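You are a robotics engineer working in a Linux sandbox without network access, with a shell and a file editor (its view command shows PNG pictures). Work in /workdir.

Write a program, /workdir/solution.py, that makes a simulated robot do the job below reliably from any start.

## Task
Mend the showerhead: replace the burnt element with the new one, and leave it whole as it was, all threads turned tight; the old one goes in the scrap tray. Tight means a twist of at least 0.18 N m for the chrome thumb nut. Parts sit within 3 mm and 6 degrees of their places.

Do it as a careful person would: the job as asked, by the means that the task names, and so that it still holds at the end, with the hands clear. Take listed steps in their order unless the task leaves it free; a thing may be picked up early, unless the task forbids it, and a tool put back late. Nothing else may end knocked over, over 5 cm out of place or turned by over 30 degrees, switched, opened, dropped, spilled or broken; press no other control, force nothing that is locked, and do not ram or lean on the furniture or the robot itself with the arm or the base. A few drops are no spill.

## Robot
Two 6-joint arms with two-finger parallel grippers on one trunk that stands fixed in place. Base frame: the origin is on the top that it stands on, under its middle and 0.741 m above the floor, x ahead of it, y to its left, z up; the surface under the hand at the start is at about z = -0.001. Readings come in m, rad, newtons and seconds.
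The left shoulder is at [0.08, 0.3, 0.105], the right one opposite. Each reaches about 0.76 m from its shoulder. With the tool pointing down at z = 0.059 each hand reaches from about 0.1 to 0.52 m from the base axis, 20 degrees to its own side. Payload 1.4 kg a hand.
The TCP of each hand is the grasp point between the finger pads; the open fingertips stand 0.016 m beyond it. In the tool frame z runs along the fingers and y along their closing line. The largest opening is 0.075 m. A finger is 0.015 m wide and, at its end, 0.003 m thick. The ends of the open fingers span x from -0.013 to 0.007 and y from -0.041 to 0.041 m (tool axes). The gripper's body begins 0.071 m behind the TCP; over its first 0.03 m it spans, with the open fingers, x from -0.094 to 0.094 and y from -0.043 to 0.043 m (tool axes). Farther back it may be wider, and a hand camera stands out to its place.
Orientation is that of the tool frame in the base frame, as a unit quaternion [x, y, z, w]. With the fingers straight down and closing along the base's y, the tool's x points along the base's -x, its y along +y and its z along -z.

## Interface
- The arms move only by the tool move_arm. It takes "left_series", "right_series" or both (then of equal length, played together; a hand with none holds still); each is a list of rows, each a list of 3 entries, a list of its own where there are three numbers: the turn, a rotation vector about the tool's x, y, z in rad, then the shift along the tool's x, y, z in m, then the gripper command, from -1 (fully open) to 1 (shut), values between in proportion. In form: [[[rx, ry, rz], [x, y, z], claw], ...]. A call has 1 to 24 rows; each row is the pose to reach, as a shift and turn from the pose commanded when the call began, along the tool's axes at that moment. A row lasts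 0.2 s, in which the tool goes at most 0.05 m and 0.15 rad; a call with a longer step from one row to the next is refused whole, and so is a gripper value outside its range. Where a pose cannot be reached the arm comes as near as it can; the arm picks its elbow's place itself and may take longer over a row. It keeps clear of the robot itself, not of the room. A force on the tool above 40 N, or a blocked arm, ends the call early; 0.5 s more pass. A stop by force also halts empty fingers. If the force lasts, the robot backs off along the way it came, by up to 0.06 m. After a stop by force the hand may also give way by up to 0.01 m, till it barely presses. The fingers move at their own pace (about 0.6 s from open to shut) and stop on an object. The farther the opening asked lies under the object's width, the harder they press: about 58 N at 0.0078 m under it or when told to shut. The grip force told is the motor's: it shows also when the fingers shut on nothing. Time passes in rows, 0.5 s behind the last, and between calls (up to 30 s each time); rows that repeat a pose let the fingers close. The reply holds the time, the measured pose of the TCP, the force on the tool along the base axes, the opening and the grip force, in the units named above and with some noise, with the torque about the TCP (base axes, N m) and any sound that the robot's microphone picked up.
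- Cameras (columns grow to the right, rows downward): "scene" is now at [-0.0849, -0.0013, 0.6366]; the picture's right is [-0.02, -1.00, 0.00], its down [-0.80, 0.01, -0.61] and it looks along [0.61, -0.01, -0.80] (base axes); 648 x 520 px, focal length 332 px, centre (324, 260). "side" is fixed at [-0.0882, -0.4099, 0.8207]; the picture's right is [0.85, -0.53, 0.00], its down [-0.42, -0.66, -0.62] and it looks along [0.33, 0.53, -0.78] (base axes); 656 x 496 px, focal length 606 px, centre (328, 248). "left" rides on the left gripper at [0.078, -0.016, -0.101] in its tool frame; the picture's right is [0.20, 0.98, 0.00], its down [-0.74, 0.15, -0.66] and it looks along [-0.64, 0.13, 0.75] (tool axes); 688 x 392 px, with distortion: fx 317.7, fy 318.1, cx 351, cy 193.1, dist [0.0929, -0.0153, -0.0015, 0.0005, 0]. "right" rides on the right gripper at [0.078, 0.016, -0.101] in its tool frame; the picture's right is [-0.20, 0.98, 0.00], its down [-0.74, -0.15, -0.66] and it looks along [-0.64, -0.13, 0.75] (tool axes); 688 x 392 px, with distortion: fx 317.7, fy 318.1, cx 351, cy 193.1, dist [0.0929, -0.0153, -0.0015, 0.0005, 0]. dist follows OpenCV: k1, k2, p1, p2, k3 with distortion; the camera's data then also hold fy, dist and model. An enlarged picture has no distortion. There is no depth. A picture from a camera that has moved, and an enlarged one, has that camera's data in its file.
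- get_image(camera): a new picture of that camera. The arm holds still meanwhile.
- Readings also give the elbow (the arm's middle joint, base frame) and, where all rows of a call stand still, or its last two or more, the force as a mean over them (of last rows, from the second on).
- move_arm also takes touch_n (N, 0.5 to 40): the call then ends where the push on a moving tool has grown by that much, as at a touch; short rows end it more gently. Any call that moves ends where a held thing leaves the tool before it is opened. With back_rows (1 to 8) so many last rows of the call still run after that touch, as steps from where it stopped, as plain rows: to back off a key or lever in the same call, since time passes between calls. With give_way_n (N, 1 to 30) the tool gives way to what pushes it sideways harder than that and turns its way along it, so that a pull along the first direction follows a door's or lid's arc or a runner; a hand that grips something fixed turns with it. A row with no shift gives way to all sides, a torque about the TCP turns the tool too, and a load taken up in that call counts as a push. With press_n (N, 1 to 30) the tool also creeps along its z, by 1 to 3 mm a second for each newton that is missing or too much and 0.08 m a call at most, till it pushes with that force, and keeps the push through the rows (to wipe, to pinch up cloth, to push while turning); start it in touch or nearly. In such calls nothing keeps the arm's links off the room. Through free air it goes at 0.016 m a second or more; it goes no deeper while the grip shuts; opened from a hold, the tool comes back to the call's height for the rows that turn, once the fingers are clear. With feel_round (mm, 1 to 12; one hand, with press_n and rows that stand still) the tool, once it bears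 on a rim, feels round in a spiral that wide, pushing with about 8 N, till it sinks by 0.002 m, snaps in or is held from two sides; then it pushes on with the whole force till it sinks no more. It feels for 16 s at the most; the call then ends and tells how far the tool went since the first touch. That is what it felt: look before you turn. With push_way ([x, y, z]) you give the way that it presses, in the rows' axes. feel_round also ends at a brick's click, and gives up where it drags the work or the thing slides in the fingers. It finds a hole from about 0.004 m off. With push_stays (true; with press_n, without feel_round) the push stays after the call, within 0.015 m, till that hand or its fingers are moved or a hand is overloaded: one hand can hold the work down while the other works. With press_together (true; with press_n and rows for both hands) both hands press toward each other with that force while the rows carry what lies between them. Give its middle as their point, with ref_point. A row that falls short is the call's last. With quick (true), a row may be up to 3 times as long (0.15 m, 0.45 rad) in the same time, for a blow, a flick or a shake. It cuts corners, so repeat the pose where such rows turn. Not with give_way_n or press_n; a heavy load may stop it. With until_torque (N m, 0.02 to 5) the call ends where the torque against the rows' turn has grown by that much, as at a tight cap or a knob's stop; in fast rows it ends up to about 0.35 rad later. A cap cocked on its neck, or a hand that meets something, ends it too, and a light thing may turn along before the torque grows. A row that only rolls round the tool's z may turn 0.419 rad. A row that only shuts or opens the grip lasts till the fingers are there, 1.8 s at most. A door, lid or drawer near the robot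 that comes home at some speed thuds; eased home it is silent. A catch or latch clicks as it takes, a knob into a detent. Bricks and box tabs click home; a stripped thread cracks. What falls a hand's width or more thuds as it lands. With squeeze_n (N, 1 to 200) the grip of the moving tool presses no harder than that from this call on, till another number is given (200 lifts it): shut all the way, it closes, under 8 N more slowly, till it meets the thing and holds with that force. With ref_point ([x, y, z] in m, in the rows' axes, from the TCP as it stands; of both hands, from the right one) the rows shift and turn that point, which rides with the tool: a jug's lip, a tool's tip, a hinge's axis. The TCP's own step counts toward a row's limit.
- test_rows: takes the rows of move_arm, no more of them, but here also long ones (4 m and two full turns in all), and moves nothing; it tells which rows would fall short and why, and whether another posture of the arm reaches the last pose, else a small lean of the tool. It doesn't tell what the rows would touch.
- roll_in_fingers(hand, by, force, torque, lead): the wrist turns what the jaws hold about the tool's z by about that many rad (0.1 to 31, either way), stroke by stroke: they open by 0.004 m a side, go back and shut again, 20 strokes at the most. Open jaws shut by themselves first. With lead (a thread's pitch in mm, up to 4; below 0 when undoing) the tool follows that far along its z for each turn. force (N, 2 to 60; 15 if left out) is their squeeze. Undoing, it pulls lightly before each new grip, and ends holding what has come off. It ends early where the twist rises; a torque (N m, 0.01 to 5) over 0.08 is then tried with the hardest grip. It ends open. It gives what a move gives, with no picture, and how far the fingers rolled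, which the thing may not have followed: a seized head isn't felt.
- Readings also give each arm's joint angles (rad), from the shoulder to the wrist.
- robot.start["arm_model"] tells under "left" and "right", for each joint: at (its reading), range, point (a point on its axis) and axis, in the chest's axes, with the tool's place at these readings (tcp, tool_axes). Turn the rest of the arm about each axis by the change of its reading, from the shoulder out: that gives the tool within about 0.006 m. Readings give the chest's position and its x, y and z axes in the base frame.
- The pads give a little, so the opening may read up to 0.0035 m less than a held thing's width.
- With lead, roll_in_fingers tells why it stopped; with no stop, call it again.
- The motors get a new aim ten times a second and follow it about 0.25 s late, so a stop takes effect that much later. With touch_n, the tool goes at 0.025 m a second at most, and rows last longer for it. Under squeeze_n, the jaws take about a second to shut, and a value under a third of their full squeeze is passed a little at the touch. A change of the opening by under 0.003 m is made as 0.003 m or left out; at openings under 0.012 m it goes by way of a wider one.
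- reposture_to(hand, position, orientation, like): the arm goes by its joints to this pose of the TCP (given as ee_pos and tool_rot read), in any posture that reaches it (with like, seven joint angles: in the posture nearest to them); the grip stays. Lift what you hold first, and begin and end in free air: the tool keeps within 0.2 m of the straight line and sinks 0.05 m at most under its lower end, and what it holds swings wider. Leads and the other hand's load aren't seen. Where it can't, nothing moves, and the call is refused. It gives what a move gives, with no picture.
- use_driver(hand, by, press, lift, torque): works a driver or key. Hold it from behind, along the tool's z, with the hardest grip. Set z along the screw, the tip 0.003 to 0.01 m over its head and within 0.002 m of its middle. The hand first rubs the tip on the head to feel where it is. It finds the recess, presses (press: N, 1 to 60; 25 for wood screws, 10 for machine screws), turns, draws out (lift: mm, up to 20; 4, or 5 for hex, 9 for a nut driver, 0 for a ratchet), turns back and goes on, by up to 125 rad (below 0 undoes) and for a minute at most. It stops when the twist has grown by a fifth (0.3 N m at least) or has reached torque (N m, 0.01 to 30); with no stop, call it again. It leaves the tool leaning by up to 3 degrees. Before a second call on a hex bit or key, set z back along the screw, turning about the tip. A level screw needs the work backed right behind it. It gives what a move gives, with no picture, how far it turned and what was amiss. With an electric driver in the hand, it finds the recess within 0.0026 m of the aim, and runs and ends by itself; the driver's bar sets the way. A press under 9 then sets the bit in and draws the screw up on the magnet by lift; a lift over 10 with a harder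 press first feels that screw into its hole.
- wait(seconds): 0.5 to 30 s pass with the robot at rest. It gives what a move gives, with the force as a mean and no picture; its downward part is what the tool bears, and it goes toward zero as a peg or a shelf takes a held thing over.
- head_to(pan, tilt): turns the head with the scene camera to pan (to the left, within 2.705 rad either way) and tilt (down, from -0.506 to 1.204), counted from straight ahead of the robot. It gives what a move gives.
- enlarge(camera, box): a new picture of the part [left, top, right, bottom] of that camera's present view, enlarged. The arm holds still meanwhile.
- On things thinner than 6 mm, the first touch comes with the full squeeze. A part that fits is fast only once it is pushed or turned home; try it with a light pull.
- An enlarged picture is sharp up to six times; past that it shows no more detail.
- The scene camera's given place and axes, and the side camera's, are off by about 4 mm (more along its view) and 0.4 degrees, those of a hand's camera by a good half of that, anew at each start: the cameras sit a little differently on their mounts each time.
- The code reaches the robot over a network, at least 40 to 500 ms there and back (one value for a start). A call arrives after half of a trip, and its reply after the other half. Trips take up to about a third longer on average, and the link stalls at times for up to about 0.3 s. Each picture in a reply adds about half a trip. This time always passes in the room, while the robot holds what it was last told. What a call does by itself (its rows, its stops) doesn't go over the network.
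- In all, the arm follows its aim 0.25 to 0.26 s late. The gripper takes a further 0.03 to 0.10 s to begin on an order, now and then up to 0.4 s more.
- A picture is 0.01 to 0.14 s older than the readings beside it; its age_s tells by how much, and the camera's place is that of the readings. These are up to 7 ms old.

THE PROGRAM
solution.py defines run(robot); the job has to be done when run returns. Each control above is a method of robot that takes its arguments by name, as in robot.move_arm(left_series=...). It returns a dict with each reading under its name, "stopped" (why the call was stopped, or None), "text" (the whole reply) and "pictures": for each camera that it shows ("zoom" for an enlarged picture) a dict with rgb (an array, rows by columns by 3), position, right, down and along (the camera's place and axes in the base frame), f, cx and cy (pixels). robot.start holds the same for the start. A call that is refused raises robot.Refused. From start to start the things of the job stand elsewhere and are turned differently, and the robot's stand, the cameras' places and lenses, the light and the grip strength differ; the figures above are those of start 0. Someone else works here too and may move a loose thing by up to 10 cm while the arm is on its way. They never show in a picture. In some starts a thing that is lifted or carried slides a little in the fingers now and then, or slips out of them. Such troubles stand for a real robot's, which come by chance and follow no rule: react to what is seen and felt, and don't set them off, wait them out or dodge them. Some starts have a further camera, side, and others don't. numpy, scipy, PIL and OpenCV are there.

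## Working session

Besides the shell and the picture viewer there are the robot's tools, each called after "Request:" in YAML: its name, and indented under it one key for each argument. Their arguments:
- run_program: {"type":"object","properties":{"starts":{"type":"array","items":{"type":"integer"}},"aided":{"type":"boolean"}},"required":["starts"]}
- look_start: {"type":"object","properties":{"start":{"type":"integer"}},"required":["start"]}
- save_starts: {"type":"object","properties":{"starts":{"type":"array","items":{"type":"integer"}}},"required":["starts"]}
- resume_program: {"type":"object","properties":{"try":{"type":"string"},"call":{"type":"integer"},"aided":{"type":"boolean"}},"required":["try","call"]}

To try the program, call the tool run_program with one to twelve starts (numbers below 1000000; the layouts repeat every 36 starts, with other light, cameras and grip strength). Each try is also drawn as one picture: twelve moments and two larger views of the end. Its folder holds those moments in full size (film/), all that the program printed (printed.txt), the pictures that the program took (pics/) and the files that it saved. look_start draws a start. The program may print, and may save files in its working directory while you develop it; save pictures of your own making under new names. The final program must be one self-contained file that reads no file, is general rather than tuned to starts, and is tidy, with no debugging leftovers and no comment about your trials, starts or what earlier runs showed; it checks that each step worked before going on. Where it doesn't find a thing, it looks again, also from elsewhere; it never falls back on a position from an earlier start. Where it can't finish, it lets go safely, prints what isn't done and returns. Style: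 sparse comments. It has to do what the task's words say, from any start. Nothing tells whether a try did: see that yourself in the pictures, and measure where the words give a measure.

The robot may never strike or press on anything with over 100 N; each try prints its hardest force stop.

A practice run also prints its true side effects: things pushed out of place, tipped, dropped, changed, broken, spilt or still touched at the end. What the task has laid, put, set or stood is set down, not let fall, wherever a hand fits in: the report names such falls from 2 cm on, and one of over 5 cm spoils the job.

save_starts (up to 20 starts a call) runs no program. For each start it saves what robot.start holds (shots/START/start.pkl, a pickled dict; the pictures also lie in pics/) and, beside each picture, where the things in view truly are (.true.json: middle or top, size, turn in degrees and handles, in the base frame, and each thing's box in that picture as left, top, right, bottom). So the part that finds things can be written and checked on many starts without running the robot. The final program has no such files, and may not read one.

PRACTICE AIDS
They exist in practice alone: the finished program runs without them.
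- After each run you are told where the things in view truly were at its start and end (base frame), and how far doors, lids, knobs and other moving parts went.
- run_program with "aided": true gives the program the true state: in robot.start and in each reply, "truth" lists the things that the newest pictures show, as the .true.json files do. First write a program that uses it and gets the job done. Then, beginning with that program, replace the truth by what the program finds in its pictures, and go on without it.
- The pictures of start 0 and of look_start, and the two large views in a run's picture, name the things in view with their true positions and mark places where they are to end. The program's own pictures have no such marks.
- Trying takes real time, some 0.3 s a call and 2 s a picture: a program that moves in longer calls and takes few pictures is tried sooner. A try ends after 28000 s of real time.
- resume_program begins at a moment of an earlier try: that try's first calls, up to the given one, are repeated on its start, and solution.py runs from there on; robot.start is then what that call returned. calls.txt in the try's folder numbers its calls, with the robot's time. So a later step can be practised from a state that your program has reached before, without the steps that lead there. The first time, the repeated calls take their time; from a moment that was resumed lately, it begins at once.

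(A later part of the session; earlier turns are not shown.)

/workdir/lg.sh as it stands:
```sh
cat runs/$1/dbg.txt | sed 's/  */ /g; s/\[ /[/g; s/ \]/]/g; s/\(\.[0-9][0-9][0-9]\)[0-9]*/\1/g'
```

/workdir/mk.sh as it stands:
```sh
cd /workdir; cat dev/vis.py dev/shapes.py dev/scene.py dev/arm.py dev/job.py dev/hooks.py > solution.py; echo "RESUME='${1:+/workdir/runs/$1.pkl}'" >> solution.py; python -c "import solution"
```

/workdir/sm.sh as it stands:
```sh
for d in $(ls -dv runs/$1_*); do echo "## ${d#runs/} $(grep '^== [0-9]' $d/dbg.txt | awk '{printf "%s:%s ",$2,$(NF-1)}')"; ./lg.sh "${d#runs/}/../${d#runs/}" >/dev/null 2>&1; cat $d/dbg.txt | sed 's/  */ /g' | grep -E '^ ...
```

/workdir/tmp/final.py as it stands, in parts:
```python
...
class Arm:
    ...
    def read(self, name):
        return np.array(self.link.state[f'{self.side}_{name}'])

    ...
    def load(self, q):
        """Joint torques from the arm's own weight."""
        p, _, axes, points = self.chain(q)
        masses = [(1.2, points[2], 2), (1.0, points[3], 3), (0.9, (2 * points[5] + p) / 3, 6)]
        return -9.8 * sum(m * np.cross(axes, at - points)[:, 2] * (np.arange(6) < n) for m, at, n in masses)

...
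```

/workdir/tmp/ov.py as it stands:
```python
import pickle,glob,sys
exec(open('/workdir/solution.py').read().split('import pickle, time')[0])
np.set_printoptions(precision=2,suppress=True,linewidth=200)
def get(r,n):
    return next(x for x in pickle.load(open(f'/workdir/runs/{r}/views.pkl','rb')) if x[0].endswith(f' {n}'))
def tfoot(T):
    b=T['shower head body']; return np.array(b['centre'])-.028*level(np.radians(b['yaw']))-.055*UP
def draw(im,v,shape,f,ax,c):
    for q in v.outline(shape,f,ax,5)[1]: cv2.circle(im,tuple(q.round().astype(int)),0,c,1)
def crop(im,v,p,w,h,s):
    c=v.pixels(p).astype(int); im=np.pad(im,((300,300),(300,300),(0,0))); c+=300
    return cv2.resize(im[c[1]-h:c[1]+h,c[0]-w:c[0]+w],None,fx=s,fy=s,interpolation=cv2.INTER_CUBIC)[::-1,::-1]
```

Request:
run_program:
  starts: [122,123,124,125,126,127,128,129,130,131,132,133]

```text
start 122: the program ran to its end; ended at 1657 s after 964 calls; force stops 0; side effects: none; picture: runs/058_start122/film.png
truly, at the start (base frame, m): shower head body middle [0.252, -0.063, 0.048], turned -128.0 degrees; pale blue spray plate middle [0.269, -0.041, 0.066], turned -128.0 degrees; new element middle [0.253, 0.229, 0.015], turned 168.0 degrees; chrome thumb nut middle [0.269, -0.041, 0.102], turned -128.0 degrees; scrap tray inside top [0.322, -0.288, -0.003], turned -67.0 degrees; scrap tray middle [0.322, -0.288, -0.001], turned -67.0 degrees; shower parts tray middle [0.319, 0.204, -0.001], turned -105.0 degrees; shower head leaflet middle [0.58, 0.007, 0.125], turned -92.0 degrees
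truly, at the end (base frame, m): shower head body middle [0.264, -0.065, 0.048], turned -128.0 degrees; pale blue spray plate middle [0.281, -0.042, 0.066], turned -142.0 degrees; new element middle [0.281, -0.043, 0.051], turned 124.0 degrees; chrome thumb nut middle [0.281, -0.043, 0.102], turned -147.0 degrees; burnt element middle [0.325, -0.289, 0.015], turned -151.0 degrees; scrap tray inside top [0.322, -0.288, -0.003], turned -67.0 degrees; scrap tray middle [0.322, -0.288, -0.001], turned -67.0 degrees; shower parts tray middle [0.319, 0.204, -0.001], turned -105.0 degrees
The showerhead is mended; its thumb nut was tightened with 0.33 N m.

start 123: the program ran to its end; ended at 1584 s after 946 calls; force stops 0; side effects: none; picture: runs/058_start123/film.png
truly, at the start (base frame, m): shower head body middle [0.282, -0.104, 0.051], turned -78.0 degrees; pale blue spray plate middle [0.276, -0.077, 0.069], turned -78.0 degrees; new element middle [0.274, 0.163, 0.018], turned 116.0 degrees; chrome thumb nut middle [0.276, -0.077, 0.105], turned -78.0 degrees; scrap tray inside top [0.343, -0.356, 0.0], turned -112.0 degrees; scrap tray middle [0.343, -0.356, 0.002], turned -112.0 degrees; shower parts tray middle [0.273, 0.173, 0.002], turned -91.0 degrees; shower head leaflet middle [0.597, -0.117, 0.129], turned -78.0 degrees
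truly, at the end (base frame, m): shower head body middle [0.284, -0.099, 0.051], turned -79.0 degrees; pale blue spray plate middle [0.278, -0.072, 0.069], turned -96.0 degrees; chrome thumb nut middle [0.279, -0.072, 0.105], turned -40.0 degrees; burnt element middle [0.337, -0.359, 0.018], turned -150.0 degrees; scrap tray inside top [0.343, -0.356, 0.0], turned -112.0 degrees; scrap tray middle [0.343, -0.356, 0.002], turned -112.0 degrees; shower parts tray middle [0.273, 0.173, 0.002], turned -91.0 degrees
The showerhead is mended; its thumb nut was tightened with 0.32 N m.

start 124: the program ran to its end; ended at 1389 s after 900 calls; force stops 0; side effects: none; picture: runs/058_start124/film.png
truly, at the start (base frame, m): shower head body middle [0.226, -0.035, 0.053], turned -39.0 degrees; pale blue spray plate middle [0.205, -0.017, 0.07], turned -39.0 degrees; new element middle [0.271, 0.221, 0.019], turned 121.0 degrees; chrome thumb nut middle [0.205, -0.017, 0.106], turned -39.0 degrees; scrap tray inside top [0.332, -0.258, 0.001], turned -98.0 degrees; scrap tray middle [0.332, -0.258, 0.004], turned -98.0 degrees; shower parts tray middle [0.303, 0.201, 0.004], turned -105.0 degrees; shower head leaflet middle [0.571, -0.085, 0.13], turned -98.0 degrees
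truly, at the end (base frame, m): shower head body middle [0.236, -0.032, 0.053], turned -40.0 degrees; pale blue spray plate middle [0.215, -0.013, 0.07], turned -40.0 degrees; new element middle [0.215, -0.014, 0.056], turned -177.0 degrees; chrome thumb nut middle [0.215, -0.014, 0.106], turned 31.0 degrees; burnt element middle [0.342, -0.254, 0.019], turned -141.0 degrees; scrap tray inside top [0.332, -0.258, 0.001], turned -98.0 degrees; scrap tray middle [0.332, -0.258, 0.004], turned -98.0 degrees; shower parts tray middle [0.303, 0.201, 0.004], turned -105.0 degrees
The showerhead is mended; its thumb nut was tightened with 0.31 N m.

start 125: the program ran to its end; ended at 1636 s after 985 calls; force stops 0; side effects: none; picture: runs/058_start125/film.png
truly, at the start (base frame, m): shower head body middle [0.19, 0.109, 0.053], turned -117.0 degrees; pale blue spray plate middle [0.202, 0.134, 0.071], turned -117.0 degrees; new element middle [0.235, 0.349, 0.02], turned -21.0 degrees; chrome thumb nut middle [0.202, 0.134, 0.107], turned -117.0 degrees; scrap tray inside top [0.241, -0.115, 0.002], turned -53.0 degrees; shower parts tray middle [0.256, 0.376, 0.004], turned -90.0 degrees; scrap tray middle [0.241, -0.115, 0.004], turned -53.0 degrees; shower head leaflet middle [0.527, 0.027, 0.13], turned -103.0 degrees
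truly, at the end (base frame, m): shower head body middle [0.203, 0.115, 0.053], turned -116.0 degrees; pale blue spray plate middle [0.215, 0.139, 0.071], turned -118.0 degrees; new element middle [0.215, 0.14, 0.056], turned -94.0 degrees; chrome thumb nut middle [0.215, 0.14, 0.107], turned -124.0 degrees; burnt element middle [0.265, -0.122, 0.02], turned -118.0 degrees; scrap tray inside top [0.241, -0.115, 0.002], turned -53.0 degrees; shower parts tray middle [0.256, 0.376, 0.004], turned -90.0 degrees; scrap tray middle [0.241, -0.115, 0.004], turned -53.0 degrees
The showerhead is mended; its thumb nut was tightened with 0.42 N m.

start 126: the program ran to its end; ended at 1338 s after 827 calls; force stops 0; side effects: none; picture: runs/058_start126/film.png
truly, at the start (base frame, m): shower head body middle [0.244, 0.031, 0.054], turned -86.0 degrees; pale blue spray plate middle [0.242, 0.059, 0.072], turned -86.0 degrees; new element middle [0.272, 0.324, 0.021], turned 92.0 degrees; chrome thumb nut middle [0.242, 0.059, 0.108], turned -86.0 degrees; scrap tray inside top [0.3, -0.226, 0.003], turned -125.0 degrees; shower parts tray middle [0.33, 0.332, 0.005], turned -80.0 degrees; scrap tray middle [0.3, -0.226, 0.005], turned -125.0 degrees; shower head leaflet middle [0.593, 0.05, 0.132], turned -97.0 degrees
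truly, at the end (base frame, m): shower head body middle [0.254, 0.035, 0.054], turned -81.0 degrees; pale blue spray plate middle [0.25, 0.063, 0.072], turned -81.0 degrees; new element middle [0.25, 0.063, 0.057], turned 91.0 degrees; chrome thumb nut middle [0.25, 0.063, 0.108], turned 2.0 degrees; burnt element middle [0.314, -0.227, 0.021], turned -140.0 degrees; scrap tray inside top [0.3, -0.226, 0.003], turned -125.0 degrees; shower parts tray middle [0.33, 0.332, 0.005], turned -80.0 degrees; scrap tray middle [0.3, -0.226, 0.005], turned -125.0 degrees
The showerhead is mended; its thumb nut was tightened with 0.38 N m.

start 127: the program ran to its end; ended at 1640 s after 1003 calls; force stops 0; side effects: none; picture: runs/058_start127/film.png
truly, at the start (base frame, m): shower head body middle [0.313, -0.041, 0.054], turned -143.0 degrees; pale blue spray plate middle [0.335, -0.024, 0.071], turned -143.0 degrees; new element middle [0.282, 0.27, 0.02], turned 30.0 degrees; chrome thumb nut middle [0.335, -0.024, 0.107], turned -143.0 degrees; scrap tray inside top [0.272, -0.258, 0.002], turned -97.0 degrees; shower parts tray middle [0.332, 0.273, 0.005], turned -102.0 degrees; scrap tray middle [0.272, -0.258, 0.005], turned -97.0 degrees; shower head leaflet middle [0.563, -0.07, 0.131], turned -102.0 degrees
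truly, at the end (base frame, m): shower head body middle [0.328, -0.046, 0.054], turned -142.0 degrees; pale blue spray plate middle [0.35, -0.029, 0.071], turned -147.0 degrees; chrome thumb nut middle [0.351, -0.029, 0.107], turned -83.0 degrees; burnt element middle [0.285, -0.258, 0.02], turned -148.0 degrees; scrap tray inside top [0.272, -0.258, 0.002], turned -97.0 degrees; scrap tray middle [0.272, -0.258, 0.005], turned -97.0 degrees; shower parts tray middle [0.332, 0.273, 0.005], turned -102.0 degrees
The showerhead is mended; its thumb nut was tightened with 0.36 N m.

start 128: the program ran to its end; ended at 1441 s after 831 calls; force stops 0; side effects: none; picture: runs/058_start128/film.png
truly, at the start (base frame, m): shower head body middle [0.257, 0.019, 0.051], turned -96.0 degrees; pale blue spray plate middle [0.26, 0.047, 0.068], turned -96.0 degrees; new element middle [0.203, 0.239, 0.017], turned -71.0 degrees; chrome thumb nut middle [0.26, 0.047, 0.104], turned -96.0 degrees; scrap tray inside top [0.251, -0.173, -0.001], turned -78.0 degrees; shower parts tray middle [0.287, 0.254, 0.002], turned -91.0 degrees; scrap tray middle [0.251, -0.173, 0.002], turned -78.0 degrees; shower head leaflet middle [0.521, 0.018, 0.128], turned -91.0 degrees
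truly, at the end (base frame, m): shower head body middle [0.265, 0.023, 0.051], turned -93.0 degrees; pale blue spray plate middle [0.267, 0.051, 0.068], turned -96.0 degrees; new element middle [0.267, 0.051, 0.054], turned -86.0 degrees; chrome thumb nut middle [0.267, 0.051, 0.104], turned -14.0 degrees; burnt element middle [0.301, -0.176, 0.017], turned -128.0 degrees; scrap tray inside top [0.251, -0.173, -0.001], turned -78.0 degrees; shower parts tray middle [0.287, 0.254, 0.002], turned -91.0 degrees; scrap tray middle [0.251, -0.173, 0.002], turned -78.0 degrees
The showerhead is mended; its thumb nut was tightened with 0.38 N m.

start 129: the program ran to its end; ended at 1306 s after 872 calls; force stops 0; side effects: none; picture: runs/058_start129/film.png
truly, at the start (base frame, m): shower head body middle [0.371, 0.021, 0.054], turned -84.0 degrees; pale blue spray plate middle [0.369, 0.049, 0.071], turned -84.0 degrees; new element middle [0.281, 0.27, 0.02], turned 98.0 degrees; chrome thumb nut middle [0.369, 0.049, 0.107], turned -84.0 degrees; scrap tray inside top [0.246, -0.204, 0.002], turned -109.0 degrees; shower parts tray middle [0.31, 0.274, 0.005], turned -105.0 degrees; scrap tray middle [0.246, -0.204, 0.005], turned -109.0 degrees; shower head leaflet middle [0.563, 0.005, 0.131], turned -95.0 degrees
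truly, at the end (base frame, m): shower head body middle [0.375, 0.021, 0.054], turned -91.0 degrees; pale blue spray plate middle [0.376, 0.049, 0.071], turned -92.0 degrees; new element middle [0.376, 0.049, 0.057], turned 108.0 degrees; chrome thumb nut middle [0.376, 0.049, 0.107], turned 165.0 degrees; burnt element middle [0.253, -0.207, 0.02], turned -123.0 degrees; scrap tray inside top [0.246, -0.204, 0.002], turned -109.0 degrees; shower parts tray middle [0.31, 0.274, 0.005], turned -105.0 degrees; scrap tray middle [0.246, -0.204, 0.005], turned -109.0 degrees
The showerhead is mended; its thumb nut was tightened with 0.34 N m.

start 130: the program ran to its end; ended at 1729 s after 1068 calls; force stops 0; side effects: none; picture: runs/058_start130/film.png
truly, at the start (base frame, m): shower head body middle [0.221, -0.174, 0.055], turned -85.0 degrees; pale blue spray plate middle [0.219, -0.146, 0.072], turned -85.0 degrees; new element middle [0.248, 0.11, 0.021], turned 33.0 degrees; chrome thumb nut middle [0.219, -0.146, 0.108], turned -85.0 degrees; scrap tray inside top [0.358, -0.447, 0.003], turned -116.0 degrees; shower head leaflet middle [0.578, -0.198, 0.132], turned -90.0 degrees; scrap tray middle [0.358, -0.447, 0.006], turned -116.0 degrees; shower parts tray middle [0.265, 0.105, 0.006], turned -91.0 degrees
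truly, at the end (base frame, m): shower head body middle [0.222, -0.174, 0.055], turned -86.0 degrees; pale blue spray plate middle [0.22, -0.146, 0.072], turned -92.0 degrees; new element middle [0.22, -0.146, 0.057], turned 84.0 degrees; chrome thumb nut middle [0.22, -0.146, 0.108], turned -26.0 degrees; burnt element middle [0.354, -0.452, 0.021], turned -170.0 degrees; scrap tray inside top [0.358, -0.447, 0.003], turned -116.0 degrees; scrap tray middle [0.358, -0.447, 0.006], turned -116.0 degrees
The showerhead is mended; its thumb nut was tightened with 0.33 N m.

start 131: the program ran to its end; ended at 1278 s after 839 calls; force stops 0; side effects: none; picture: runs/058_start131/film.png
truly, at the start (base frame, m): shower head body middle [0.308, 0.079, 0.054], turned -82.0 degrees; pale blue spray plate middle [0.304, 0.107, 0.071], turned -82.0 degrees; new element middle [0.218, 0.343, 0.02], turned 71.0 degrees; chrome thumb nut middle [0.304, 0.107, 0.107], turned -82.0 degrees; scrap tray inside top [0.253, -0.144, 0.002], turned -99.0 degrees; shower parts tray middle [0.278, 0.338, 0.005], turned -89.0 degrees; scrap tray middle [0.253, -0.144, 0.005], turned -99.0 degrees; shower head leaflet middle [0.517, 0.067, 0.131], turned -93.0 degrees
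truly, at the end (base frame, m): shower head body middle [0.314, 0.082, 0.054], turned -85.0 degrees; pale blue spray plate middle [0.312, 0.11, 0.071], turned -67.0 degrees; new element middle [0.312, 0.11, 0.057], turned 27.0 degrees; chrome thumb nut middle [0.312, 0.11, 0.107], turned 5.0 degrees; burnt element middle [0.254, -0.143, 0.02], turned -105.0 degrees; scrap tray inside top [0.253, -0.144, 0.002], turned -99.0 degrees; shower parts tray middle [0.278, 0.338, 0.005], turned -89.0 degrees; scrap tray middle [0.253, -0.144, 0.005], turned -99.0 degrees
The showerhead is mended; its thumb nut was tightened with 0.34 N m.

start 132: the program ran to its end; ended at 1985 s after 1067 calls; force stops 0; side effects: none; picture: runs/058_start132/film.png
truly, at the start (base frame, m): shower head body middle [0.31, -0.21, 0.05], turned -80.0 degrees; pale blue spray plate middle [0.305, -0.183, 0.068], turned -80.0 degrees; new element middle [0.209, 0.05, 0.017], turned 37.0 degrees; chrome thumb nut middle [0.305, -0.183, 0.104], turned -80.0 degrees; scrap tray inside top [0.263, -0.432, -0.001], turned -110.0 degrees; shower head leaflet middle [0.552, -0.21, 0.127], turned -88.0 degrees; scrap tray middle [0.263, -0.432, 0.001], turned -110.0 degrees; shower parts tray middle [0.188, 0.107, 0.001], turned -80.0 degrees
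truly, at the end (base frame, m): shower head body middle [0.308, -0.211, 0.05], turned -81.0 degrees; pale blue spray plate middle [0.303, -0.184, 0.068], turned -149.0 degrees; new element middle [0.304, -0.183, 0.053], turned 107.0 degrees; chrome thumb nut middle [0.304, -0.183, 0.104], turned -37.0 degrees; burnt element middle [0.261, -0.436, 0.017], turned -175.0 degrees; scrap tray inside top [0.263, -0.432, -0.001], turned -110.0 degrees; scrap tray middle [0.263, -0.432, 0.001], turned -110.0 degrees
The showerhead is mended; its thumb nut was tightened with 0.35 N m.

start 133: the program ran to its end; ended at 1408 s after 901 calls; force stops 0; side effects: none; picture: runs/058_start133/film.png
truly, at the start (base frame, m): shower head body middle [0.257, -0.023, 0.047], turned -114.0 degrees; pale blue spray plate middle [0.268, 0.002, 0.064], turned -114.0 degrees; new element middle [0.265, 0.256, 0.013], turned -86.0 degrees; chrome thumb nut middle [0.268, 0.002, 0.1], turned -114.0 degrees; scrap tray inside top [0.306, -0.224, -0.005], turned -94.0 degrees; shower parts tray middle [0.298, 0.237, -0.002], turned -87.0 degrees; scrap tray middle [0.306, -0.224, -0.002], turned -94.0 degrees; shower head leaflet middle [0.59, 0.0, 0.124], turned -78.0 degrees
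truly, at the end (base frame, m): shower head body middle [0.266, -0.021, 0.047], turned -115.0 degrees; pale blue spray plate middle [0.277, 0.005, 0.064], turned -106.0 degrees; chrome thumb nut middle [0.278, 0.005, 0.1], turned -128.0 degrees; burnt element middle [0.314, -0.226, 0.013], turned -142.0 degrees; scrap tray inside top [0.306, -0.224, -0.005], turned -94.0 degrees; shower parts tray middle [0.298, 0.237, -0.002], turned -87.0 degrees; scrap tray middle [0.306, -0.224, -0.002], turned -94.0 degrees
The showerhead is mended; its thumb nut was tightened with 0.35 N m.
```

```bash
cd /workdir; ls runs/058_start123/film | tr '\n' ' '; ls runs/058_start123/pics | grep -c png; ls runs/058_start123/pics | grep -E 'png|jpg' | tr '\n' ' ' | cut -c1-1500
```

```text
00_0s.png 01_52s.png 02_101s.png 03_143s.png 04_231s.png 05_362s.png 06_558s.png 07_737s.png 08_911s.png 09_1067s.png 10_1328s.png 11_1584s.png 89
000_left.png 000_right.png 000_scene.png 000_side.png 008_zoom.png 015_zoom.png 016_scene.png 017_side.png 018_zoom.png 019_zoom.png 024_zoom.png 028_zoom.png 033_zoom.png 037_zoom.png 042_zoom.png 052_zoom.png 056_zoom.png 061_zoom.png 066_zoom.png 070_zoom.png 075_zoom.png 076_zoom.png 077_zoom.png 078_zoom.png 079_zoom.png 080_zoom.png 081_zoom.png 083_zoom.png 091_zoom.png 092_zoom.png 1007_zoom.png 1008_zoom.png 1009_zoom.png 1010_zoom.png 105_zoom.png 125_zoom.png 126_zoom.png 127_zoom.png 129_zoom.png 130_zoom.png 149_zoom.png 152_zoom.png 214_zoom.png 271_zoom.png 327_zoom.png 366_zoom.png 381_zoom.png 391_zoom.png 415_zoom.png 420_zoom.png 429_zoom.png 451_zoom.png 452_zoom.png 467_zoom.png 512_zoom.png 521_zoom.png 528_zoom.png 548_zoom.png 549_zoom.png 555_zoom.png 562_zoom.png 567_zoom.png 576_zoom.png 619_zoom.png 623_zoom.png 630_zoom.png 636_zoom.png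 646_zoom.png 663_zoom.png 668_zoom.png 675_zoom.png 680_zoom.png 688_zoom.png 708_zoom.png 713_zoom.png 714_zoom.png 731_zoom.png 739_zoom.png 744_zoom.png 753_zoom.png 770_zoom.png 824_zoom.png 876_zoom.png 927_zoom.png 942_zoom.png 968_zoom.png 982_zoom.png 983_zoom.png 987_zoom.png 
```

Request:
run_program:
  starts: [134,135,136,137,138,139,140,141,142,143,144,145]

```text
start 134: the program ran to its end; ended at 1348 s after 886 calls; force stops 0; side effects: none; picture: runs/059_start134/film.png
truly, at the start (base frame, m): shower head body middle [0.33, 0.065, 0.052], turned -53.0 degrees; pale blue spray plate middle [0.314, 0.087, 0.07], turned -53.0 degrees; new element middle [0.26, 0.24, 0.019], turned 78.0 degrees; chrome thumb nut middle [0.314, 0.087, 0.105], turned -53.0 degrees; scrap tray inside top [0.269, -0.182, 0.001], turned -66.0 degrees; shower parts tray middle [0.332, 0.283, 0.003], turned -95.0 degrees; scrap tray middle [0.269, -0.182, 0.003], turned -66.0 degrees; shower head leaflet middle [0.561, 0.015, 0.129], turned -98.0 degrees
truly, at the end (base frame, m): shower head body middle [0.342, 0.07, 0.052], turned -53.0 degrees; pale blue spray plate middle [0.325, 0.093, 0.07], turned -52.0 degrees; new element middle [0.325, 0.092, 0.055], turned 116.0 degrees; chrome thumb nut middle [0.325, 0.092, 0.106], turned 16.0 degrees; burnt element middle [0.278, -0.182, 0.019], turned -116.0 degrees; scrap tray inside top [0.269, -0.182, 0.001], turned -66.0 degrees; shower parts tray middle [0.332, 0.283, 0.003], turned -95.0 degrees; scrap tray middle [0.269, -0.182, 0.003], turned -66.0 degrees
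The showerhead is mended; its thumb nut was tightened with 0.40 N m.

start 135: the program ran to its end; ended at 1394 s after 811 calls; force stops 0; side effects: none; picture: runs/059_start135/film.png
truly, at the start (base frame, m): shower head body middle [0.187, 0.034, 0.049], turned -88.0 degrees; pale blue spray plate middle [0.186, 0.062, 0.067], turned -88.0 degrees; new element middle [0.225, 0.278, 0.016], turned -162.0 degrees; chrome thumb nut middle [0.186, 0.062, 0.102], turned -88.0 degrees; scrap tray inside top [0.263, -0.164, -0.002], turned -106.0 degrees; shower parts tray middle [0.256, 0.307, 0.0], turned -86.0 degrees; scrap tray middle [0.263, -0.164, 0.0], turned -106.0 degrees; shower head leaflet middle [0.558, -0.022, 0.126], turned -86.0 degrees
truly, at the end (base frame, m): shower head body middle [0.192, 0.037, 0.049], turned -87.0 degrees; pale blue spray plate middle [0.19, 0.064, 0.067], turned -85.0 degrees; new element middle [0.191, 0.065, 0.052], turned 160.0 degrees; chrome thumb nut middle [0.191, 0.065, 0.103], turned -102.0 degrees; burnt element middle [0.269, -0.163, 0.016], turned -125.0 degrees; scrap tray inside top [0.263, -0.164, -0.002], turned -106.0 degrees; shower parts tray middle [0.256, 0.307, 0.0], turned -86.0 degrees; scrap tray middle [0.263, -0.164, 0.0], turned -106.0 degrees
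The showerhead is mended; its thumb nut was tightened with 0.40 N m.

start 136: the program ran to its end; ended at 1483 s after 930 calls; force stops 0; side effects: none; picture: runs/059_start136/film.png
truly, at the start (base frame, m): shower head body middle [0.264, -0.056, 0.047], turned -110.0 degrees; pale blue spray plate middle [0.274, -0.029, 0.065], turned -110.0 degrees; new element middle [0.271, 0.17, 0.014], turned 121.0 degrees; chrome thumb nut middle [0.274, -0.029, 0.101], turned -110.0 degrees; scrap tray inside top [0.295, -0.283, -0.004], turned -103.0 degrees; scrap tray middle [0.295, -0.283, -0.002], turned -103.0 degrees; shower parts tray middle [0.284, 0.187, -0.002], turned -87.0 degrees; shower head leaflet middle [0.557, 0.041, 0.124], turned -84.0 degrees
truly, at the end (base frame, m): shower head body middle [0.272, -0.053, 0.047], turned -106.0 degrees; pale blue spray plate middle [0.279, -0.026, 0.065], turned -92.0 degrees; new element middle [0.28, -0.026, 0.05], turned 145.0 degrees; chrome thumb nut middle [0.28, -0.026, 0.101], turned -19.0 degrees; burnt element middle [0.294, -0.287, 0.014], turned -155.0 degrees; scrap tray inside top [0.295, -0.283, -0.004], turned -103.0 degrees; scrap tray middle [0.295, -0.283, -0.002], turned -103.0 degrees; shower parts tray middle [0.284, 0.187, -0.002], turned -87.0 degrees
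The showerhead is mended; its thumb nut was tightened with 0.38 N m.

start 137: the program ran to its end; ended at 1356 s after 850 calls; force stops 0; side effects: none; picture: runs/059_start137/film.png
truly, at the start (base frame, m): shower head body middle [0.34, -0.012, 0.053], turned -83.0 degrees; pale blue spray plate middle [0.336, 0.016, 0.07], turned -83.0 degrees; new element middle [0.251, 0.265, 0.019], turned 148.0 degrees; chrome thumb nut middle [0.336, 0.016, 0.106], turned -83.0 degrees; scrap tray inside top [0.307, -0.219, 0.001], turned -61.0 degrees; shower parts tray middle [0.292, 0.278, 0.004], turned -92.0 degrees; scrap tray middle [0.307, -0.219, 0.004], turned -61.0 degrees; shower head leaflet middle [0.553, -0.055, 0.13], turned -91.0 degrees
truly, at the end (base frame, m): shower head body middle [0.346, -0.012, 0.053], turned -81.0 degrees; pale blue spray plate middle [0.341, 0.016, 0.07], turned -81.0 degrees; new element middle [0.341, 0.016, 0.056], turned 143.0 degrees; chrome thumb nut middle [0.341, 0.016, 0.106], turned -103.0 degrees; burnt element middle [0.296, -0.228, 0.019], turned -117.0 degrees; scrap tray inside top [0.307, -0.219, 0.001], turned -61.0 degrees; shower parts tray middle [0.293, 0.278, 0.004], turned -92.0 degrees; scrap tray middle [0.307, -0.219, 0.004], turned -61.0 degrees
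The showerhead is mended; its thumb nut was tightened with 0.36 N m.

start 138: the program ran to its end; ended at 1464 s after 961 calls; force stops 0; side effects: none; picture: runs/059_start138/film.png
truly, at the start (base frame, m): shower head body middle [0.362, -0.068, 0.055], turned -71.0 degrees; pale blue spray plate middle [0.352, -0.042, 0.073], turned -71.0 degrees; new element middle [0.3, 0.213, 0.022], turned -177.0 degrees; chrome thumb nut middle [0.352, -0.042, 0.109], turned -71.0 degrees; scrap tray inside top [0.254, -0.279, 0.004], turned -91.0 degrees; shower parts tray middle [0.339, 0.21, 0.006], turned -96.0 degrees; scrap tray middle [0.254, -0.279, 0.006], turned -91.0 degrees; shower head leaflet middle [0.596, -0.009, 0.132], turned -90.0 degrees
truly, at the end (base frame, m): shower head body middle [0.374, -0.063, 0.055], turned -72.0 degrees; pale blue spray plate middle [0.366, -0.036, 0.073], turned -87.0 degrees; new element middle [0.366, -0.037, 0.058], turned -139.0 degrees; chrome thumb nut middle [0.366, -0.037, 0.109], turned -33.0 degrees; burnt element middle [0.293, -0.282, 0.022], turned -121.0 degrees; scrap tray inside top [0.254, -0.279, 0.004], turned -91.0 degrees; scrap tray middle [0.254, -0.279, 0.006], turned -91.0 degrees; shower parts tray middle [0.339, 0.21, 0.006], turned -96.0 degrees
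The showerhead is mended; its thumb nut was tightened with 0.36 N m.

start 139: the program ran to its end; ended at 1721 s after 976 calls; force stops 0; side effects: none; picture: runs/059_start139/film.png
truly, at the start (base frame, m): shower head body middle [0.294, -0.071, 0.047], turned -120.0 degrees; pale blue spray plate middle [0.308, -0.047, 0.064], turned -120.0 degrees; new element middle [0.256, 0.204, 0.013], turned -119.0 degrees; chrome thumb nut middle [0.308, -0.047, 0.1], turned -120.0 degrees; scrap tray inside top [0.243, -0.296, -0.005], turned -94.0 degrees; scrap tray middle [0.243, -0.296, -0.002], turned -94.0 degrees; shower parts tray middle [0.271, 0.19, -0.002], turned -86.0 degrees; shower head leaflet middle [0.525, -0.099, 0.124], turned -89.0 degrees
truly, at the end (base frame, m): shower head body middle [0.3, -0.062, 0.047], turned -120.0 degrees; pale blue spray plate middle [0.314, -0.037, 0.064], turned -100.0 degrees; new element middle [0.314, -0.037, 0.049], turned -138.0 degrees; chrome thumb nut middle [0.314, -0.037, 0.1], turned -139.0 degrees; burnt element middle [0.291, -0.3, 0.013], turned -158.0 degrees; scrap tray inside top [0.243, -0.296, -0.005], turned -94.0 degrees; scrap tray middle [0.243, -0.296, -0.002], turned -94.0 degrees; shower parts tray middle [0.271, 0.19, -0.002], turned -86.0 degrees
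The showerhead is mended; its thumb nut was tightened with 0.35 N m.

start 140: the program ran to its end; ended at 1485 s after 871 calls; force stops 0; side effects: none; picture: runs/059_start140/film.png
truly, at the start (base frame, m): shower head body middle [0.245, -0.032, 0.055], turned -113.0 degrees; pale blue spray plate middle [0.256, -0.007, 0.072], turned -113.0 degrees; new element middle [0.245, 0.232, 0.021], turned -97.0 degrees; chrome thumb nut middle [0.256, -0.007, 0.108], turned -113.0 degrees; scrap tray inside top [0.252, -0.277, 0.003], turned -63.0 degrees; shower parts tray middle [0.275, 0.237, 0.006], turned -78.0 degrees; scrap tray middle [0.252, -0.277, 0.006], turned -63.0 degrees; shower head leaflet middle [0.577, -0.077, 0.132], turned -82.0 degrees
truly, at the end (base frame, m): shower head body middle [0.258, -0.033, 0.055], turned -111.0 degrees; pale blue spray plate middle [0.268, -0.007, 0.072], turned -118.0 degrees; chrome thumb nut middle [0.268, -0.007, 0.108], turned -116.0 degrees; burnt element middle [0.257, -0.265, 0.021], turned -150.0 degrees; scrap tray inside top [0.252, -0.277, 0.003], turned -63.0 degrees; scrap tray middle [0.252, -0.277, 0.006], turned -63.0 degrees; shower parts tray middle [0.275, 0.237, 0.006], turned -78.0 degrees
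The showerhead is mended; its thumb nut was tightened with 0.35 N m.

start 141: the program ran to its end; ended at 1345 s after 851 calls; force stops 0; side effects: none; picture: runs/059_start141/film.png
truly, at the start (base frame, m): shower head body middle [0.314, 0.074, 0.053], turned -91.0 degrees; pale blue spray plate middle [0.314, 0.102, 0.07], turned -91.0 degrees; new element middle [0.256, 0.376, 0.019], turned 23.0 degrees; chrome thumb nut middle [0.314, 0.102, 0.106], turned -91.0 degrees; scrap tray inside top [0.296, -0.143, 0.001], turned -61.0 degrees; shower head leaflet middle [0.557, 0.243, 0.13], turned -89.0 degrees; shower parts tray middle [0.269, 0.36, 0.004], turned -99.0 degrees; scrap tray middle [0.296, -0.143, 0.004], turned -61.0 degrees
truly, at the end (base frame, m): shower head body middle [0.319, 0.079, 0.053], turned -92.0 degrees; pale blue spray plate middle [0.32, 0.106, 0.07], turned -99.0 degrees; new element middle [0.319, 0.107, 0.056], turned -12.0 degrees; chrome thumb nut middle [0.319, 0.107, 0.106], turned -13.0 degrees; burnt element middle [0.273, -0.173, 0.019], turned -127.0 degrees; scrap tray inside top [0.296, -0.142, 0.001], turned -61.0 degrees; shower parts tray middle [0.269, 0.36, 0.004], turned -99.0 degrees; scrap tray middle [0.296, -0.142, 0.004], turned -61.0 degrees
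The showerhead is mended; its thumb nut was tightened with 0.38 N m.

start 142: the program ran to its end; ended at 1507 s after 955 calls; force stops 0; side effects: none; picture: runs/059_start142/film.png
truly, at the start (base frame, m): shower head body middle [0.271, 0.024, 0.054], turned -135.0 degrees; pale blue spray plate middle [0.29, 0.044, 0.072], turned -135.0 degrees; new element middle [0.248, 0.342, 0.021], turned 141.0 degrees; chrome thumb nut middle [0.29, 0.044, 0.108], turned -135.0 degrees; scrap tray inside top [0.271, -0.171, 0.003], turned -95.0 degrees; shower parts tray middle [0.3, 0.314, 0.005], turned -92.0 degrees; scrap tray middle [0.271, -0.171, 0.005], turned -95.0 degrees; shower head leaflet middle [0.545, 0.029, 0.131], turned -90.0 degrees
truly, at the end (base frame, m): shower head body middle [0.281, 0.026, 0.054], turned -134.0 degrees; pale blue spray plate middle [0.301, 0.046, 0.072], turned -132.0 degrees; new element middle [0.301, 0.046, 0.057], turned 65.0 degrees; chrome thumb nut middle [0.301, 0.046, 0.108], turned -64.0 degrees; burnt element middle [0.299, -0.173, 0.021], turned -131.0 degrees; scrap tray inside top [0.271, -0.171, 0.003], turned -95.0 degrees; shower parts tray middle [0.3, 0.314, 0.005], turned -92.0 degrees; scrap tray middle [0.271, -0.171, 0.005], turned -95.0 degrees
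The showerhead is mended; its thumb nut was tightened with 0.37 N m.

start 143: the program ran to its end; ended at 1105 s after 718 calls; force stops 0; side effects: none; picture: runs/059_start143/film.png
truly, at the start (base frame, m): shower head body middle [0.286, -0.127, 0.05], turned -50.0 degrees; pale blue spray plate middle [0.268, -0.105, 0.068], turned -50.0 degrees; new element middle [0.267, 0.071, 0.017], turned -99.0 degrees; chrome thumb nut middle [0.268, -0.105, 0.104], turned -50.0 degrees; scrap tray inside top [0.268, -0.352, -0.001], turned -63.0 degrees; scrap tray middle [0.268, -0.352, 0.001], turned -63.0 degrees; shower parts tray middle [0.272, 0.136, 0.001], turned -97.0 degrees; shower head leaflet middle [0.549, -0.039, 0.127], turned -100.0 degrees
truly, at the end (base frame, m): shower head body middle [0.266, -0.156, 0.05], turned -87.0 degrees; grey heating chamber middle [0.322, 0.155, 0.02], turned -111.0 degrees; pale blue spray plate middle [0.364, 0.32, 0.022], turned -152.0 degrees; new element middle [0.267, 0.071, 0.017], turned -99.0 degrees; chrome thumb nut middle [0.333, 0.436, 0.004], turned 17.0 degrees; burnt element middle [0.265, -0.128, 0.053], turned -87.0 degrees; scrap tray inside top [0.268, -0.352, -0.001], turned -63.0 degrees; scrap tray middle [0.268, -0.352, 0.001], turned -63.0 degrees; shower parts tray middle [0.272, 0.136, 0.001], turned -97.0 degrees
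Stopped: the burnt element sits fast. Not done: scrapping the burnt element, fitting the new element, fitting the heating chamber, fitting the spray plate, fitting the thumb nut, turning the showerhead back, putting the showerhead back.

start 144: the program ran to its end; ended at 1740 s after 984 calls; force stops 0; side effects: none; picture: runs/059_start144/film.png
truly, at the start (base frame, m): shower head body middle [0.362, 0.005, 0.046], turned -84.0 degrees; pale blue spray plate middle [0.359, 0.033, 0.064], turned -84.0 degrees; new element middle [0.283, 0.291, 0.013], turned -150.0 degrees; chrome thumb nut middle [0.359, 0.033, 0.1], turned -84.0 degrees; scrap tray inside top [0.274, -0.229, -0.005], turned -88.0 degrees; shower parts tray middle [0.307, 0.287, -0.003], turned -122.0 degrees; scrap tray middle [0.274, -0.229, -0.003], turned -88.0 degrees; shower head leaflet middle [0.569, 0.057, 0.123], turned -98.0 degrees
truly, at the end (base frame, m): shower head body middle [0.372, 0.01, 0.046], turned -85.0 degrees; pale blue spray plate middle [0.369, 0.038, 0.064], turned -79.0 degrees; new element middle [0.37, 0.038, 0.049], turned -142.0 degrees; chrome thumb nut middle [0.37, 0.038, 0.1], turned -7.0 degrees; burnt element middle [0.281, -0.229, 0.013], turned -116.0 degrees; scrap tray inside top [0.274, -0.229, -0.005], turned -88.0 degrees; shower parts tray middle [0.307, 0.287, -0.003], turned -122.0 degrees; scrap tray middle [0.274, -0.229, -0.003], turned -88.0 degrees
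The showerhead is mended; its thumb nut was tightened with 0.41 N m.

start 145: the program ran to its end; ended at 1734 s after 914 calls; force stops 0; side effects: none; picture: runs/059_start145/film.png
truly, at the start (base frame, m): shower head body middle [0.197, -0.061, 0.047], turned -123.0 degrees; pale blue spray plate middle [0.213, -0.037, 0.064], turned -123.0 degrees; new element middle [0.291, 0.117, 0.013], turned -90.0 degrees; chrome thumb nut middle [0.213, -0.037, 0.1], turned -123.0 degrees; scrap tray inside top [0.246, -0.276, -0.005], turned -108.0 degrees; scrap tray middle [0.246, -0.276, -0.002], turned -108.0 degrees; shower parts tray middle [0.272, 0.187, -0.002], turned -94.0 degrees; shower head leaflet middle [0.557, 0.03, 0.124], turned -82.0 degrees
truly, at the end (base frame, m): shower head body middle [0.207, -0.062, 0.047], turned -122.0 degrees; pale blue spray plate middle [0.223, -0.038, 0.064], turned -120.0 degrees; new element middle [0.222, -0.038, 0.05], turned -90.0 degrees; chrome thumb nut middle [0.222, -0.038, 0.1], turned -131.0 degrees; burnt element middle [0.278, -0.268, 0.013], turned -150.0 degrees; scrap tray inside top [0.246, -0.276, -0.005], turned -108.0 degrees; scrap tray middle [0.246, -0.276, -0.002], turned -108.0 degrees; shower parts tray middle [0.272, 0.187, -0.002], turned -94.0 degrees
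The showerhead is mended; its thumb nut was tightened with 0.35 N m.
```

```bash
cd /workdir; cp tmp/final.py tmp/final059.py; ./mk.sh
```

```text
(no output)
```

Request:
run_program:
  starts: [143]
  aided: true

```text
start 143: the program ran to its end; ended at 1000 s after 650 calls; force stops 0; side effects: sh burnt is still touched; picture: runs/060_start143/film.png
truly, at the start (base frame, m): shower head body middle [0.286, -0.127, 0.05], turned -50.0 degrees; pale blue spray plate middle [0.268, -0.105, 0.068], turned -50.0 degrees; new element middle [0.267, 0.071, 0.017], turned -99.0 degrees; chrome thumb nut middle [0.268, -0.105, 0.104], turned -50.0 degrees; scrap tray inside top [0.268, -0.352, -0.001], turned -63.0 degrees; scrap tray middle [0.268, -0.352, 0.001], turned -63.0 degrees; shower parts tray middle [0.272, 0.136, 0.001], turned -97.0 degrees; shower head leaflet middle [0.549, -0.039, 0.127], turned -100.0 degrees
truly, at the end (base frame, m): shower head body middle [0.284, -0.359, 0.054], turned -140.0 degrees; grey heating chamber middle [0.324, 0.153, 0.02], turned -111.0 degrees; pale blue spray plate middle [0.362, 0.321, 0.022], turned -107.0 degrees; new element middle [0.267, 0.071, 0.017], turned -99.0 degrees; chrome thumb nut middle [0.335, 0.437, 0.004], turned 19.0 degrees; burnt element middle [0.306, -0.341, 0.057], turned -138.0 degrees; scrap tray inside top [0.268, -0.352, -0.001], turned -63.0 degrees; scrap tray middle [0.268, -0.352, 0.001], turned -63.0 degrees; shower head leaflet middle [0.549, -0.039, 0.127], turned -100.0 degrees; shower parts tray middle [0.272, 0.136, 0.001], turned -97.0 degrees
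```

```bash
cd /workdir; ./sm.sh 060; ./lg.sh 060_start143 | sed -n '/== 7/,/== 8/p' | cut -c1-150 | head -40
```

```text
## 060_start143 0:0 1:72 2:74 3:83 4:113 5:326 6:369 7:402 
stance [-50. -89. 9. -8. 34. -94. 3. 44. 17.]
stance [-50. -89. 9. -8. 34. -94. 3. 44. 17.]
TROUBLE 448 scrap_element Trouble('the burnt element sits fast'
TROUBLE 499 scrap_element Trouble('the burnt element sits fast'
TROUBLE 550 scrap_element Trouble('the burnt element sits fast'
TROUBLE 618 scrap_element Trouble('something lies where the burnt element was to go'
TROUBLE 634 scrap_element Trouble('something lies where the burnt element was to go'
TROUBLE 650 scrap_element Trouble('something lies where the burnt element was to go'
== FAIL Traceback (most recent call last):
== 7 scrapping the burnt element 402 617.5
head [270.26 -100.98 -2.619] 0.84 -89.6 0.79 body:[274 -129 50] y-90 t0
pipe #416 miss=[-0.2 -0.6 -0.8] F=[2.4 -0.7 0.4] Tz=0.03 w=56.0
pipe #417 miss=[-0.6 -0.6 -0.7] F=[1.5 -1.5 -0.6] Tz=0.15 w=25.3 body:[276 -129 50] y-90 t0
inspect [274. -99.9 -2.9] [0. -0.3] 0.69 burnt element 0.6 0.35 burnt:[276 -101 53] y-90 t0
inspect [273.2 -101.4 -3.1] [-0.1 0.1] 0.78 burnt element -0.4 0.48 burnt:[276 -101 53] y-90 t0
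pinch #443 miss=[0.6 0.8 0.9] F=[0.8 1. 0.8] Tz=-0.01 w=26.0 burnt:[277 -102 53] y-90 t0
stayed [-0.929 -2.71 9.294] 0.350
TROUBLE 448 scrap_element Trouble('the burnt element sits fast') body:[271 -135 50] y-90 t0 | plate:[362 321 22] y-107 t0 | new:[267 71 17] y-99 t0 | 
head [267.384 -107.002 -2.661] 0.84 -89.4 0.85 body:[271 -135 50] y-90 t0
pipe #467 miss=[-0.5 -0. 0.3] F=[1.1 -0.9 -0.9] Tz=0.03 w=56.0
pipe #468 miss=[-1. 0.1 0.3] F=[-0.4 0.3 0.2] Tz=0.11 w=25.3 body:[273 -135 50] y-89 t0
inspect [270.9 -105.8 -2.8] [0. -0.3] 0.68 burnt element 0.6 0.33 burnt:[272 -107 53] y-89 t0
inspect [270.2 -108.4 -3.] [-0.1 0.1] 0.77 burnt element -0.3 0.49 burnt:[273 -107 53] y-89 t0
pinch #494 miss=[-0.8 0.5 -0.1] F=[-0.9 -0.5 -0.9] Tz=-0.03 w=25.8 burnt:[273 -108 53] y-90 t0
stayed [-0.101 -0.509 9.59] 0.345
TROUBLE 499 scrap_element Trouble('the burnt element sits fast') body:[271 -138 50] y-89 t0 | plate:[362 321 22] y-107 t0 | new:[267 71 17] y-99 t0 | 
head [266.783 -109.97 -2.7] 0.84 -89.2 0.83 body:[271 -138 50] y-89 t0
pipe #518 miss=[0.9 -0.1 0.3] F=[1.4 -0.3 -0.5] Tz=0.01 w=55.9
pipe #519 miss=[-0.2 -0.3 0.4] F=[1. -1.5 0.8] Tz=0.07 w=25.3 body:[273 -137 50] y-89 t0
inspect [271.5 -108.5 -2.9] [0. -0.3] 0.7 burnt element 0.3 0.33 burnt:[273 -109 53] y-89 t0
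inspect [270.1 -109.8 -3.1] [-0.1 0.1] 0.77 burnt element -0.3 0.47 burnt:[273 -109 53] y-90 t0
pinch #545 miss=[-0.8 -0.4 -0.3] F=[0. -0.1 0.] Tz=0.01 w=25.8 burnt:[274 -110 53] y-90 t0
stayed [1.564 0.459 11.941] 0.341
TROUBLE 550 scrap_element Trouble('the burnt element sits fast') body:[272 -141 50] y-90 t0 | plate:[362 321 22] y-107 t0 | new:[267 71 17] y-99 t0 | 
head [267.784 -112.469 -2.736] 0.85 -89.2 0.81 body:[271 -141 50] y-90 t0
pipe #569 miss=[1. -2. -0.4] F=[-0.7 0.4 0.2] Tz=-0.01 w=55.9
pipe #571 miss=[-0.4 -0.4 -1.] F=[0. -1.6 0.4] Tz=0.11 w=25.3 body:[273 -140 50] y-89 t0
inspect [271.1 -111.1 -2.8] [0. -0.3] 0.69 burnt element 0.5 0.33 burnt:[273 -112 53] y-89 t0
inspect [270.3 -113.2 -3.3] [-0.1 0.1] 0.76 burnt element -0.3 0.47 burnt:[273 -112 53] y-89 t0
pinch #597 miss=[0. 0.6 0.7] F=[-0.5 0.3 0.6] Tz=-0.05 w=25.8 burnt:[273 -113 53] y-89 t0
stayed [-2.224 -2.112 7.441] 0.347
lift #604 miss=[-0.3 -0.2 -3.2] F=[1.6 0.3 -3.7] Tz=0.01 w=25.8 burnt:[272 -114 134] y-89 t1
TROUBLE 618 scrap_element Trouble('something lies where the burnt element was to go') body:[287 -362 54] y-142 t2 | plate:[362 321 22] y-107 t0 | new:
TROUBLE 634 scrap_element Trouble('something lies where the burnt element was to go') body:[286 -359 54] y-140 t1 | plate:[362 321 22] y-107 t0 | new:
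TROUBLE 650 scrap_element Trouble('something lies where the burnt element was to go') body:[284 -359 54] y-140 t0 | plate:[362 321 22] y-107 t0 | new:
== FAIL Traceback (most recent call last):
 File "solution.py", line 1788, in run
 job.persist(*step)
 ~~~~~~~~~~~^^^^^^^
```

```bash
cd /workdir; cat > tmp/t23.py <<'EOF'
import glob,re,numpy as np,collections
P=collections.defaultdict(list); S=[]
for f in glob.glob('runs/0[3-6]*/dbg.txt'):
    if int(f[5:8])<38: continue
    for l in open(f):
        m=re.match(r'inspect \[(.*?)\] \[.*?\] (\S+) ([a-z]+ [a-z]+) (\S+) (\S+) \w+:\[(.*?)\] y\S+ t(\S+)',l)
        if m:
            foot=np.array(m[1].split(),float); t=np.array(m[6].split(),float)
            z={'burnt element':55,'new element':55,'heating chamber':58,'spray plate':70,'thumb nut':108}[m[3]]
            on=np.hypot(*(t-foot)[:2])<12 and abs(t[2]-foot[2]-z)<12 and m[7] in('0','1','2','3')
            P[m[3],on].append((float(m[5]),float(m[2]),f[5:-8]))
        m=re.match(r'stayed \[(.*?)\] (\S+)',l)
        if m: S.append((round(float(m[1].split()[2]),1),round(float(m[2]),2),f[5:-8]))
for k in sorted(P):
    v=sorted(P[k]); print(k,len(v),[x[0] for x in (v[:14] if k[1] else v[-10:])], 'head min',min(x[1] for x in v))
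S.sort(); print(len(S),S[:2],S[-12:], sorted(s[1] for s in S)[:30:3])
EOF
python tmp/t23.py
```

```text
('burnt element', np.False_) 19 [0.22, 0.22, 0.23, 0.24, 0.53, 0.54, 0.56, 0.57, 0.57, 0.59] head min 0.62
('burnt element', True) 121 [0.15, 0.15, 0.15, 0.15, 0.16, 0.33, 0.33, 0.33, 0.35, 0.39, 0.4, 0.41, 0.42, 0.42] head min 0.42
('heating chamber', np.False_) 21 [0.63, 0.64, 0.64, 0.65, 0.65, 0.66, 0.67, 0.67, 0.72, 0.72] head min 0.44
('heating chamber', True) 138 [0.59, 0.59, 0.6, 0.6, 0.6, 0.6, 0.62, 0.63, 0.64, 0.64, 0.64, 0.64, 0.64, 0.64] head min 0.63
('new element', np.False_) 9 [0.16, 0.45, 0.56, 0.56, 0.56, 0.56, 0.57, 0.57, 0.57] head min 0.63
('new element', True) 82 [0.43, 0.45, 0.45, 0.45, 0.47, 0.48, 0.48, 0.48, 0.49, 0.49, 0.49, 0.49, 0.5, 0.51] head min 0.71
('spray plate', np.False_) 9 [0.63, 0.66, 0.67, 0.67, 0.67, 0.68, 0.69, 0.7, 0.76] head min 0.59
('spray plate', True) 137 [0.58, 0.59, 0.59, 0.6, 0.6, 0.6, 0.6, 0.61, 0.61, 0.61, 0.62, 0.62, 0.63, 0.63] head min 0.55
('thumb nut', np.False_) 36 [0.57, 0.57, 0.58, 0.58, 0.58, 0.59, 0.6, 0.62, 0.62, 0.63] head min 0.45
('thumb nut', True) 463 [0.37, 0.39, 0.4, 0.4, 0.41, 0.42, 0.42, 0.42, 0.43, 0.43, 0.43, 0.43, 0.43, 0.44] head min 0.46
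165 [(-11.4, 0.05, '050_start24'), (-10.2, 0.05, '056_start24')] [(13.5, 0.06, '054_start30'), (13.8, 0.06, '056_start63'), (14.0, 0.06, '056_start27'), (14.2, 0.06, '043_start37'), (14.4, 0.06, '043_start43'), (14.4, 0.07, '043_start8'), (14.6, 0.06, '056_start23'), (14.9, 0.06, '056_start29'), (15.6, 0.06, '052_start40'), (16.6, 0.06, '054_start23'), (16.7, 0.06, '054_start18'), (18.3, 0.05, '056_start11')] [0.04, 0.05, 0.05, 0.05, 0.06, 0.06, 0.06, 0.06, 0.06, 0.06]
```

```bash
cd /workdir && cat > tmp/t24.py <<'EOF'
exec(open('/workdir/tmp/ov.py').read())
V=pickle.load(open('runs/060_start143/views.pkl','rb'))
V=[v for v in V if v[0].startswith('inspect') and 400<int(v[0].split()[1])<445]
print([v[0] for v in V])
cv2.imwrite('tmp/a.png',np.hstack([v[1]['rgb'][::-1,::-1,::-1][:,120:570] for v in V]))
EOF
python tmp/t24.py
```

```text
['inspect 421', 'inspect 437']
```

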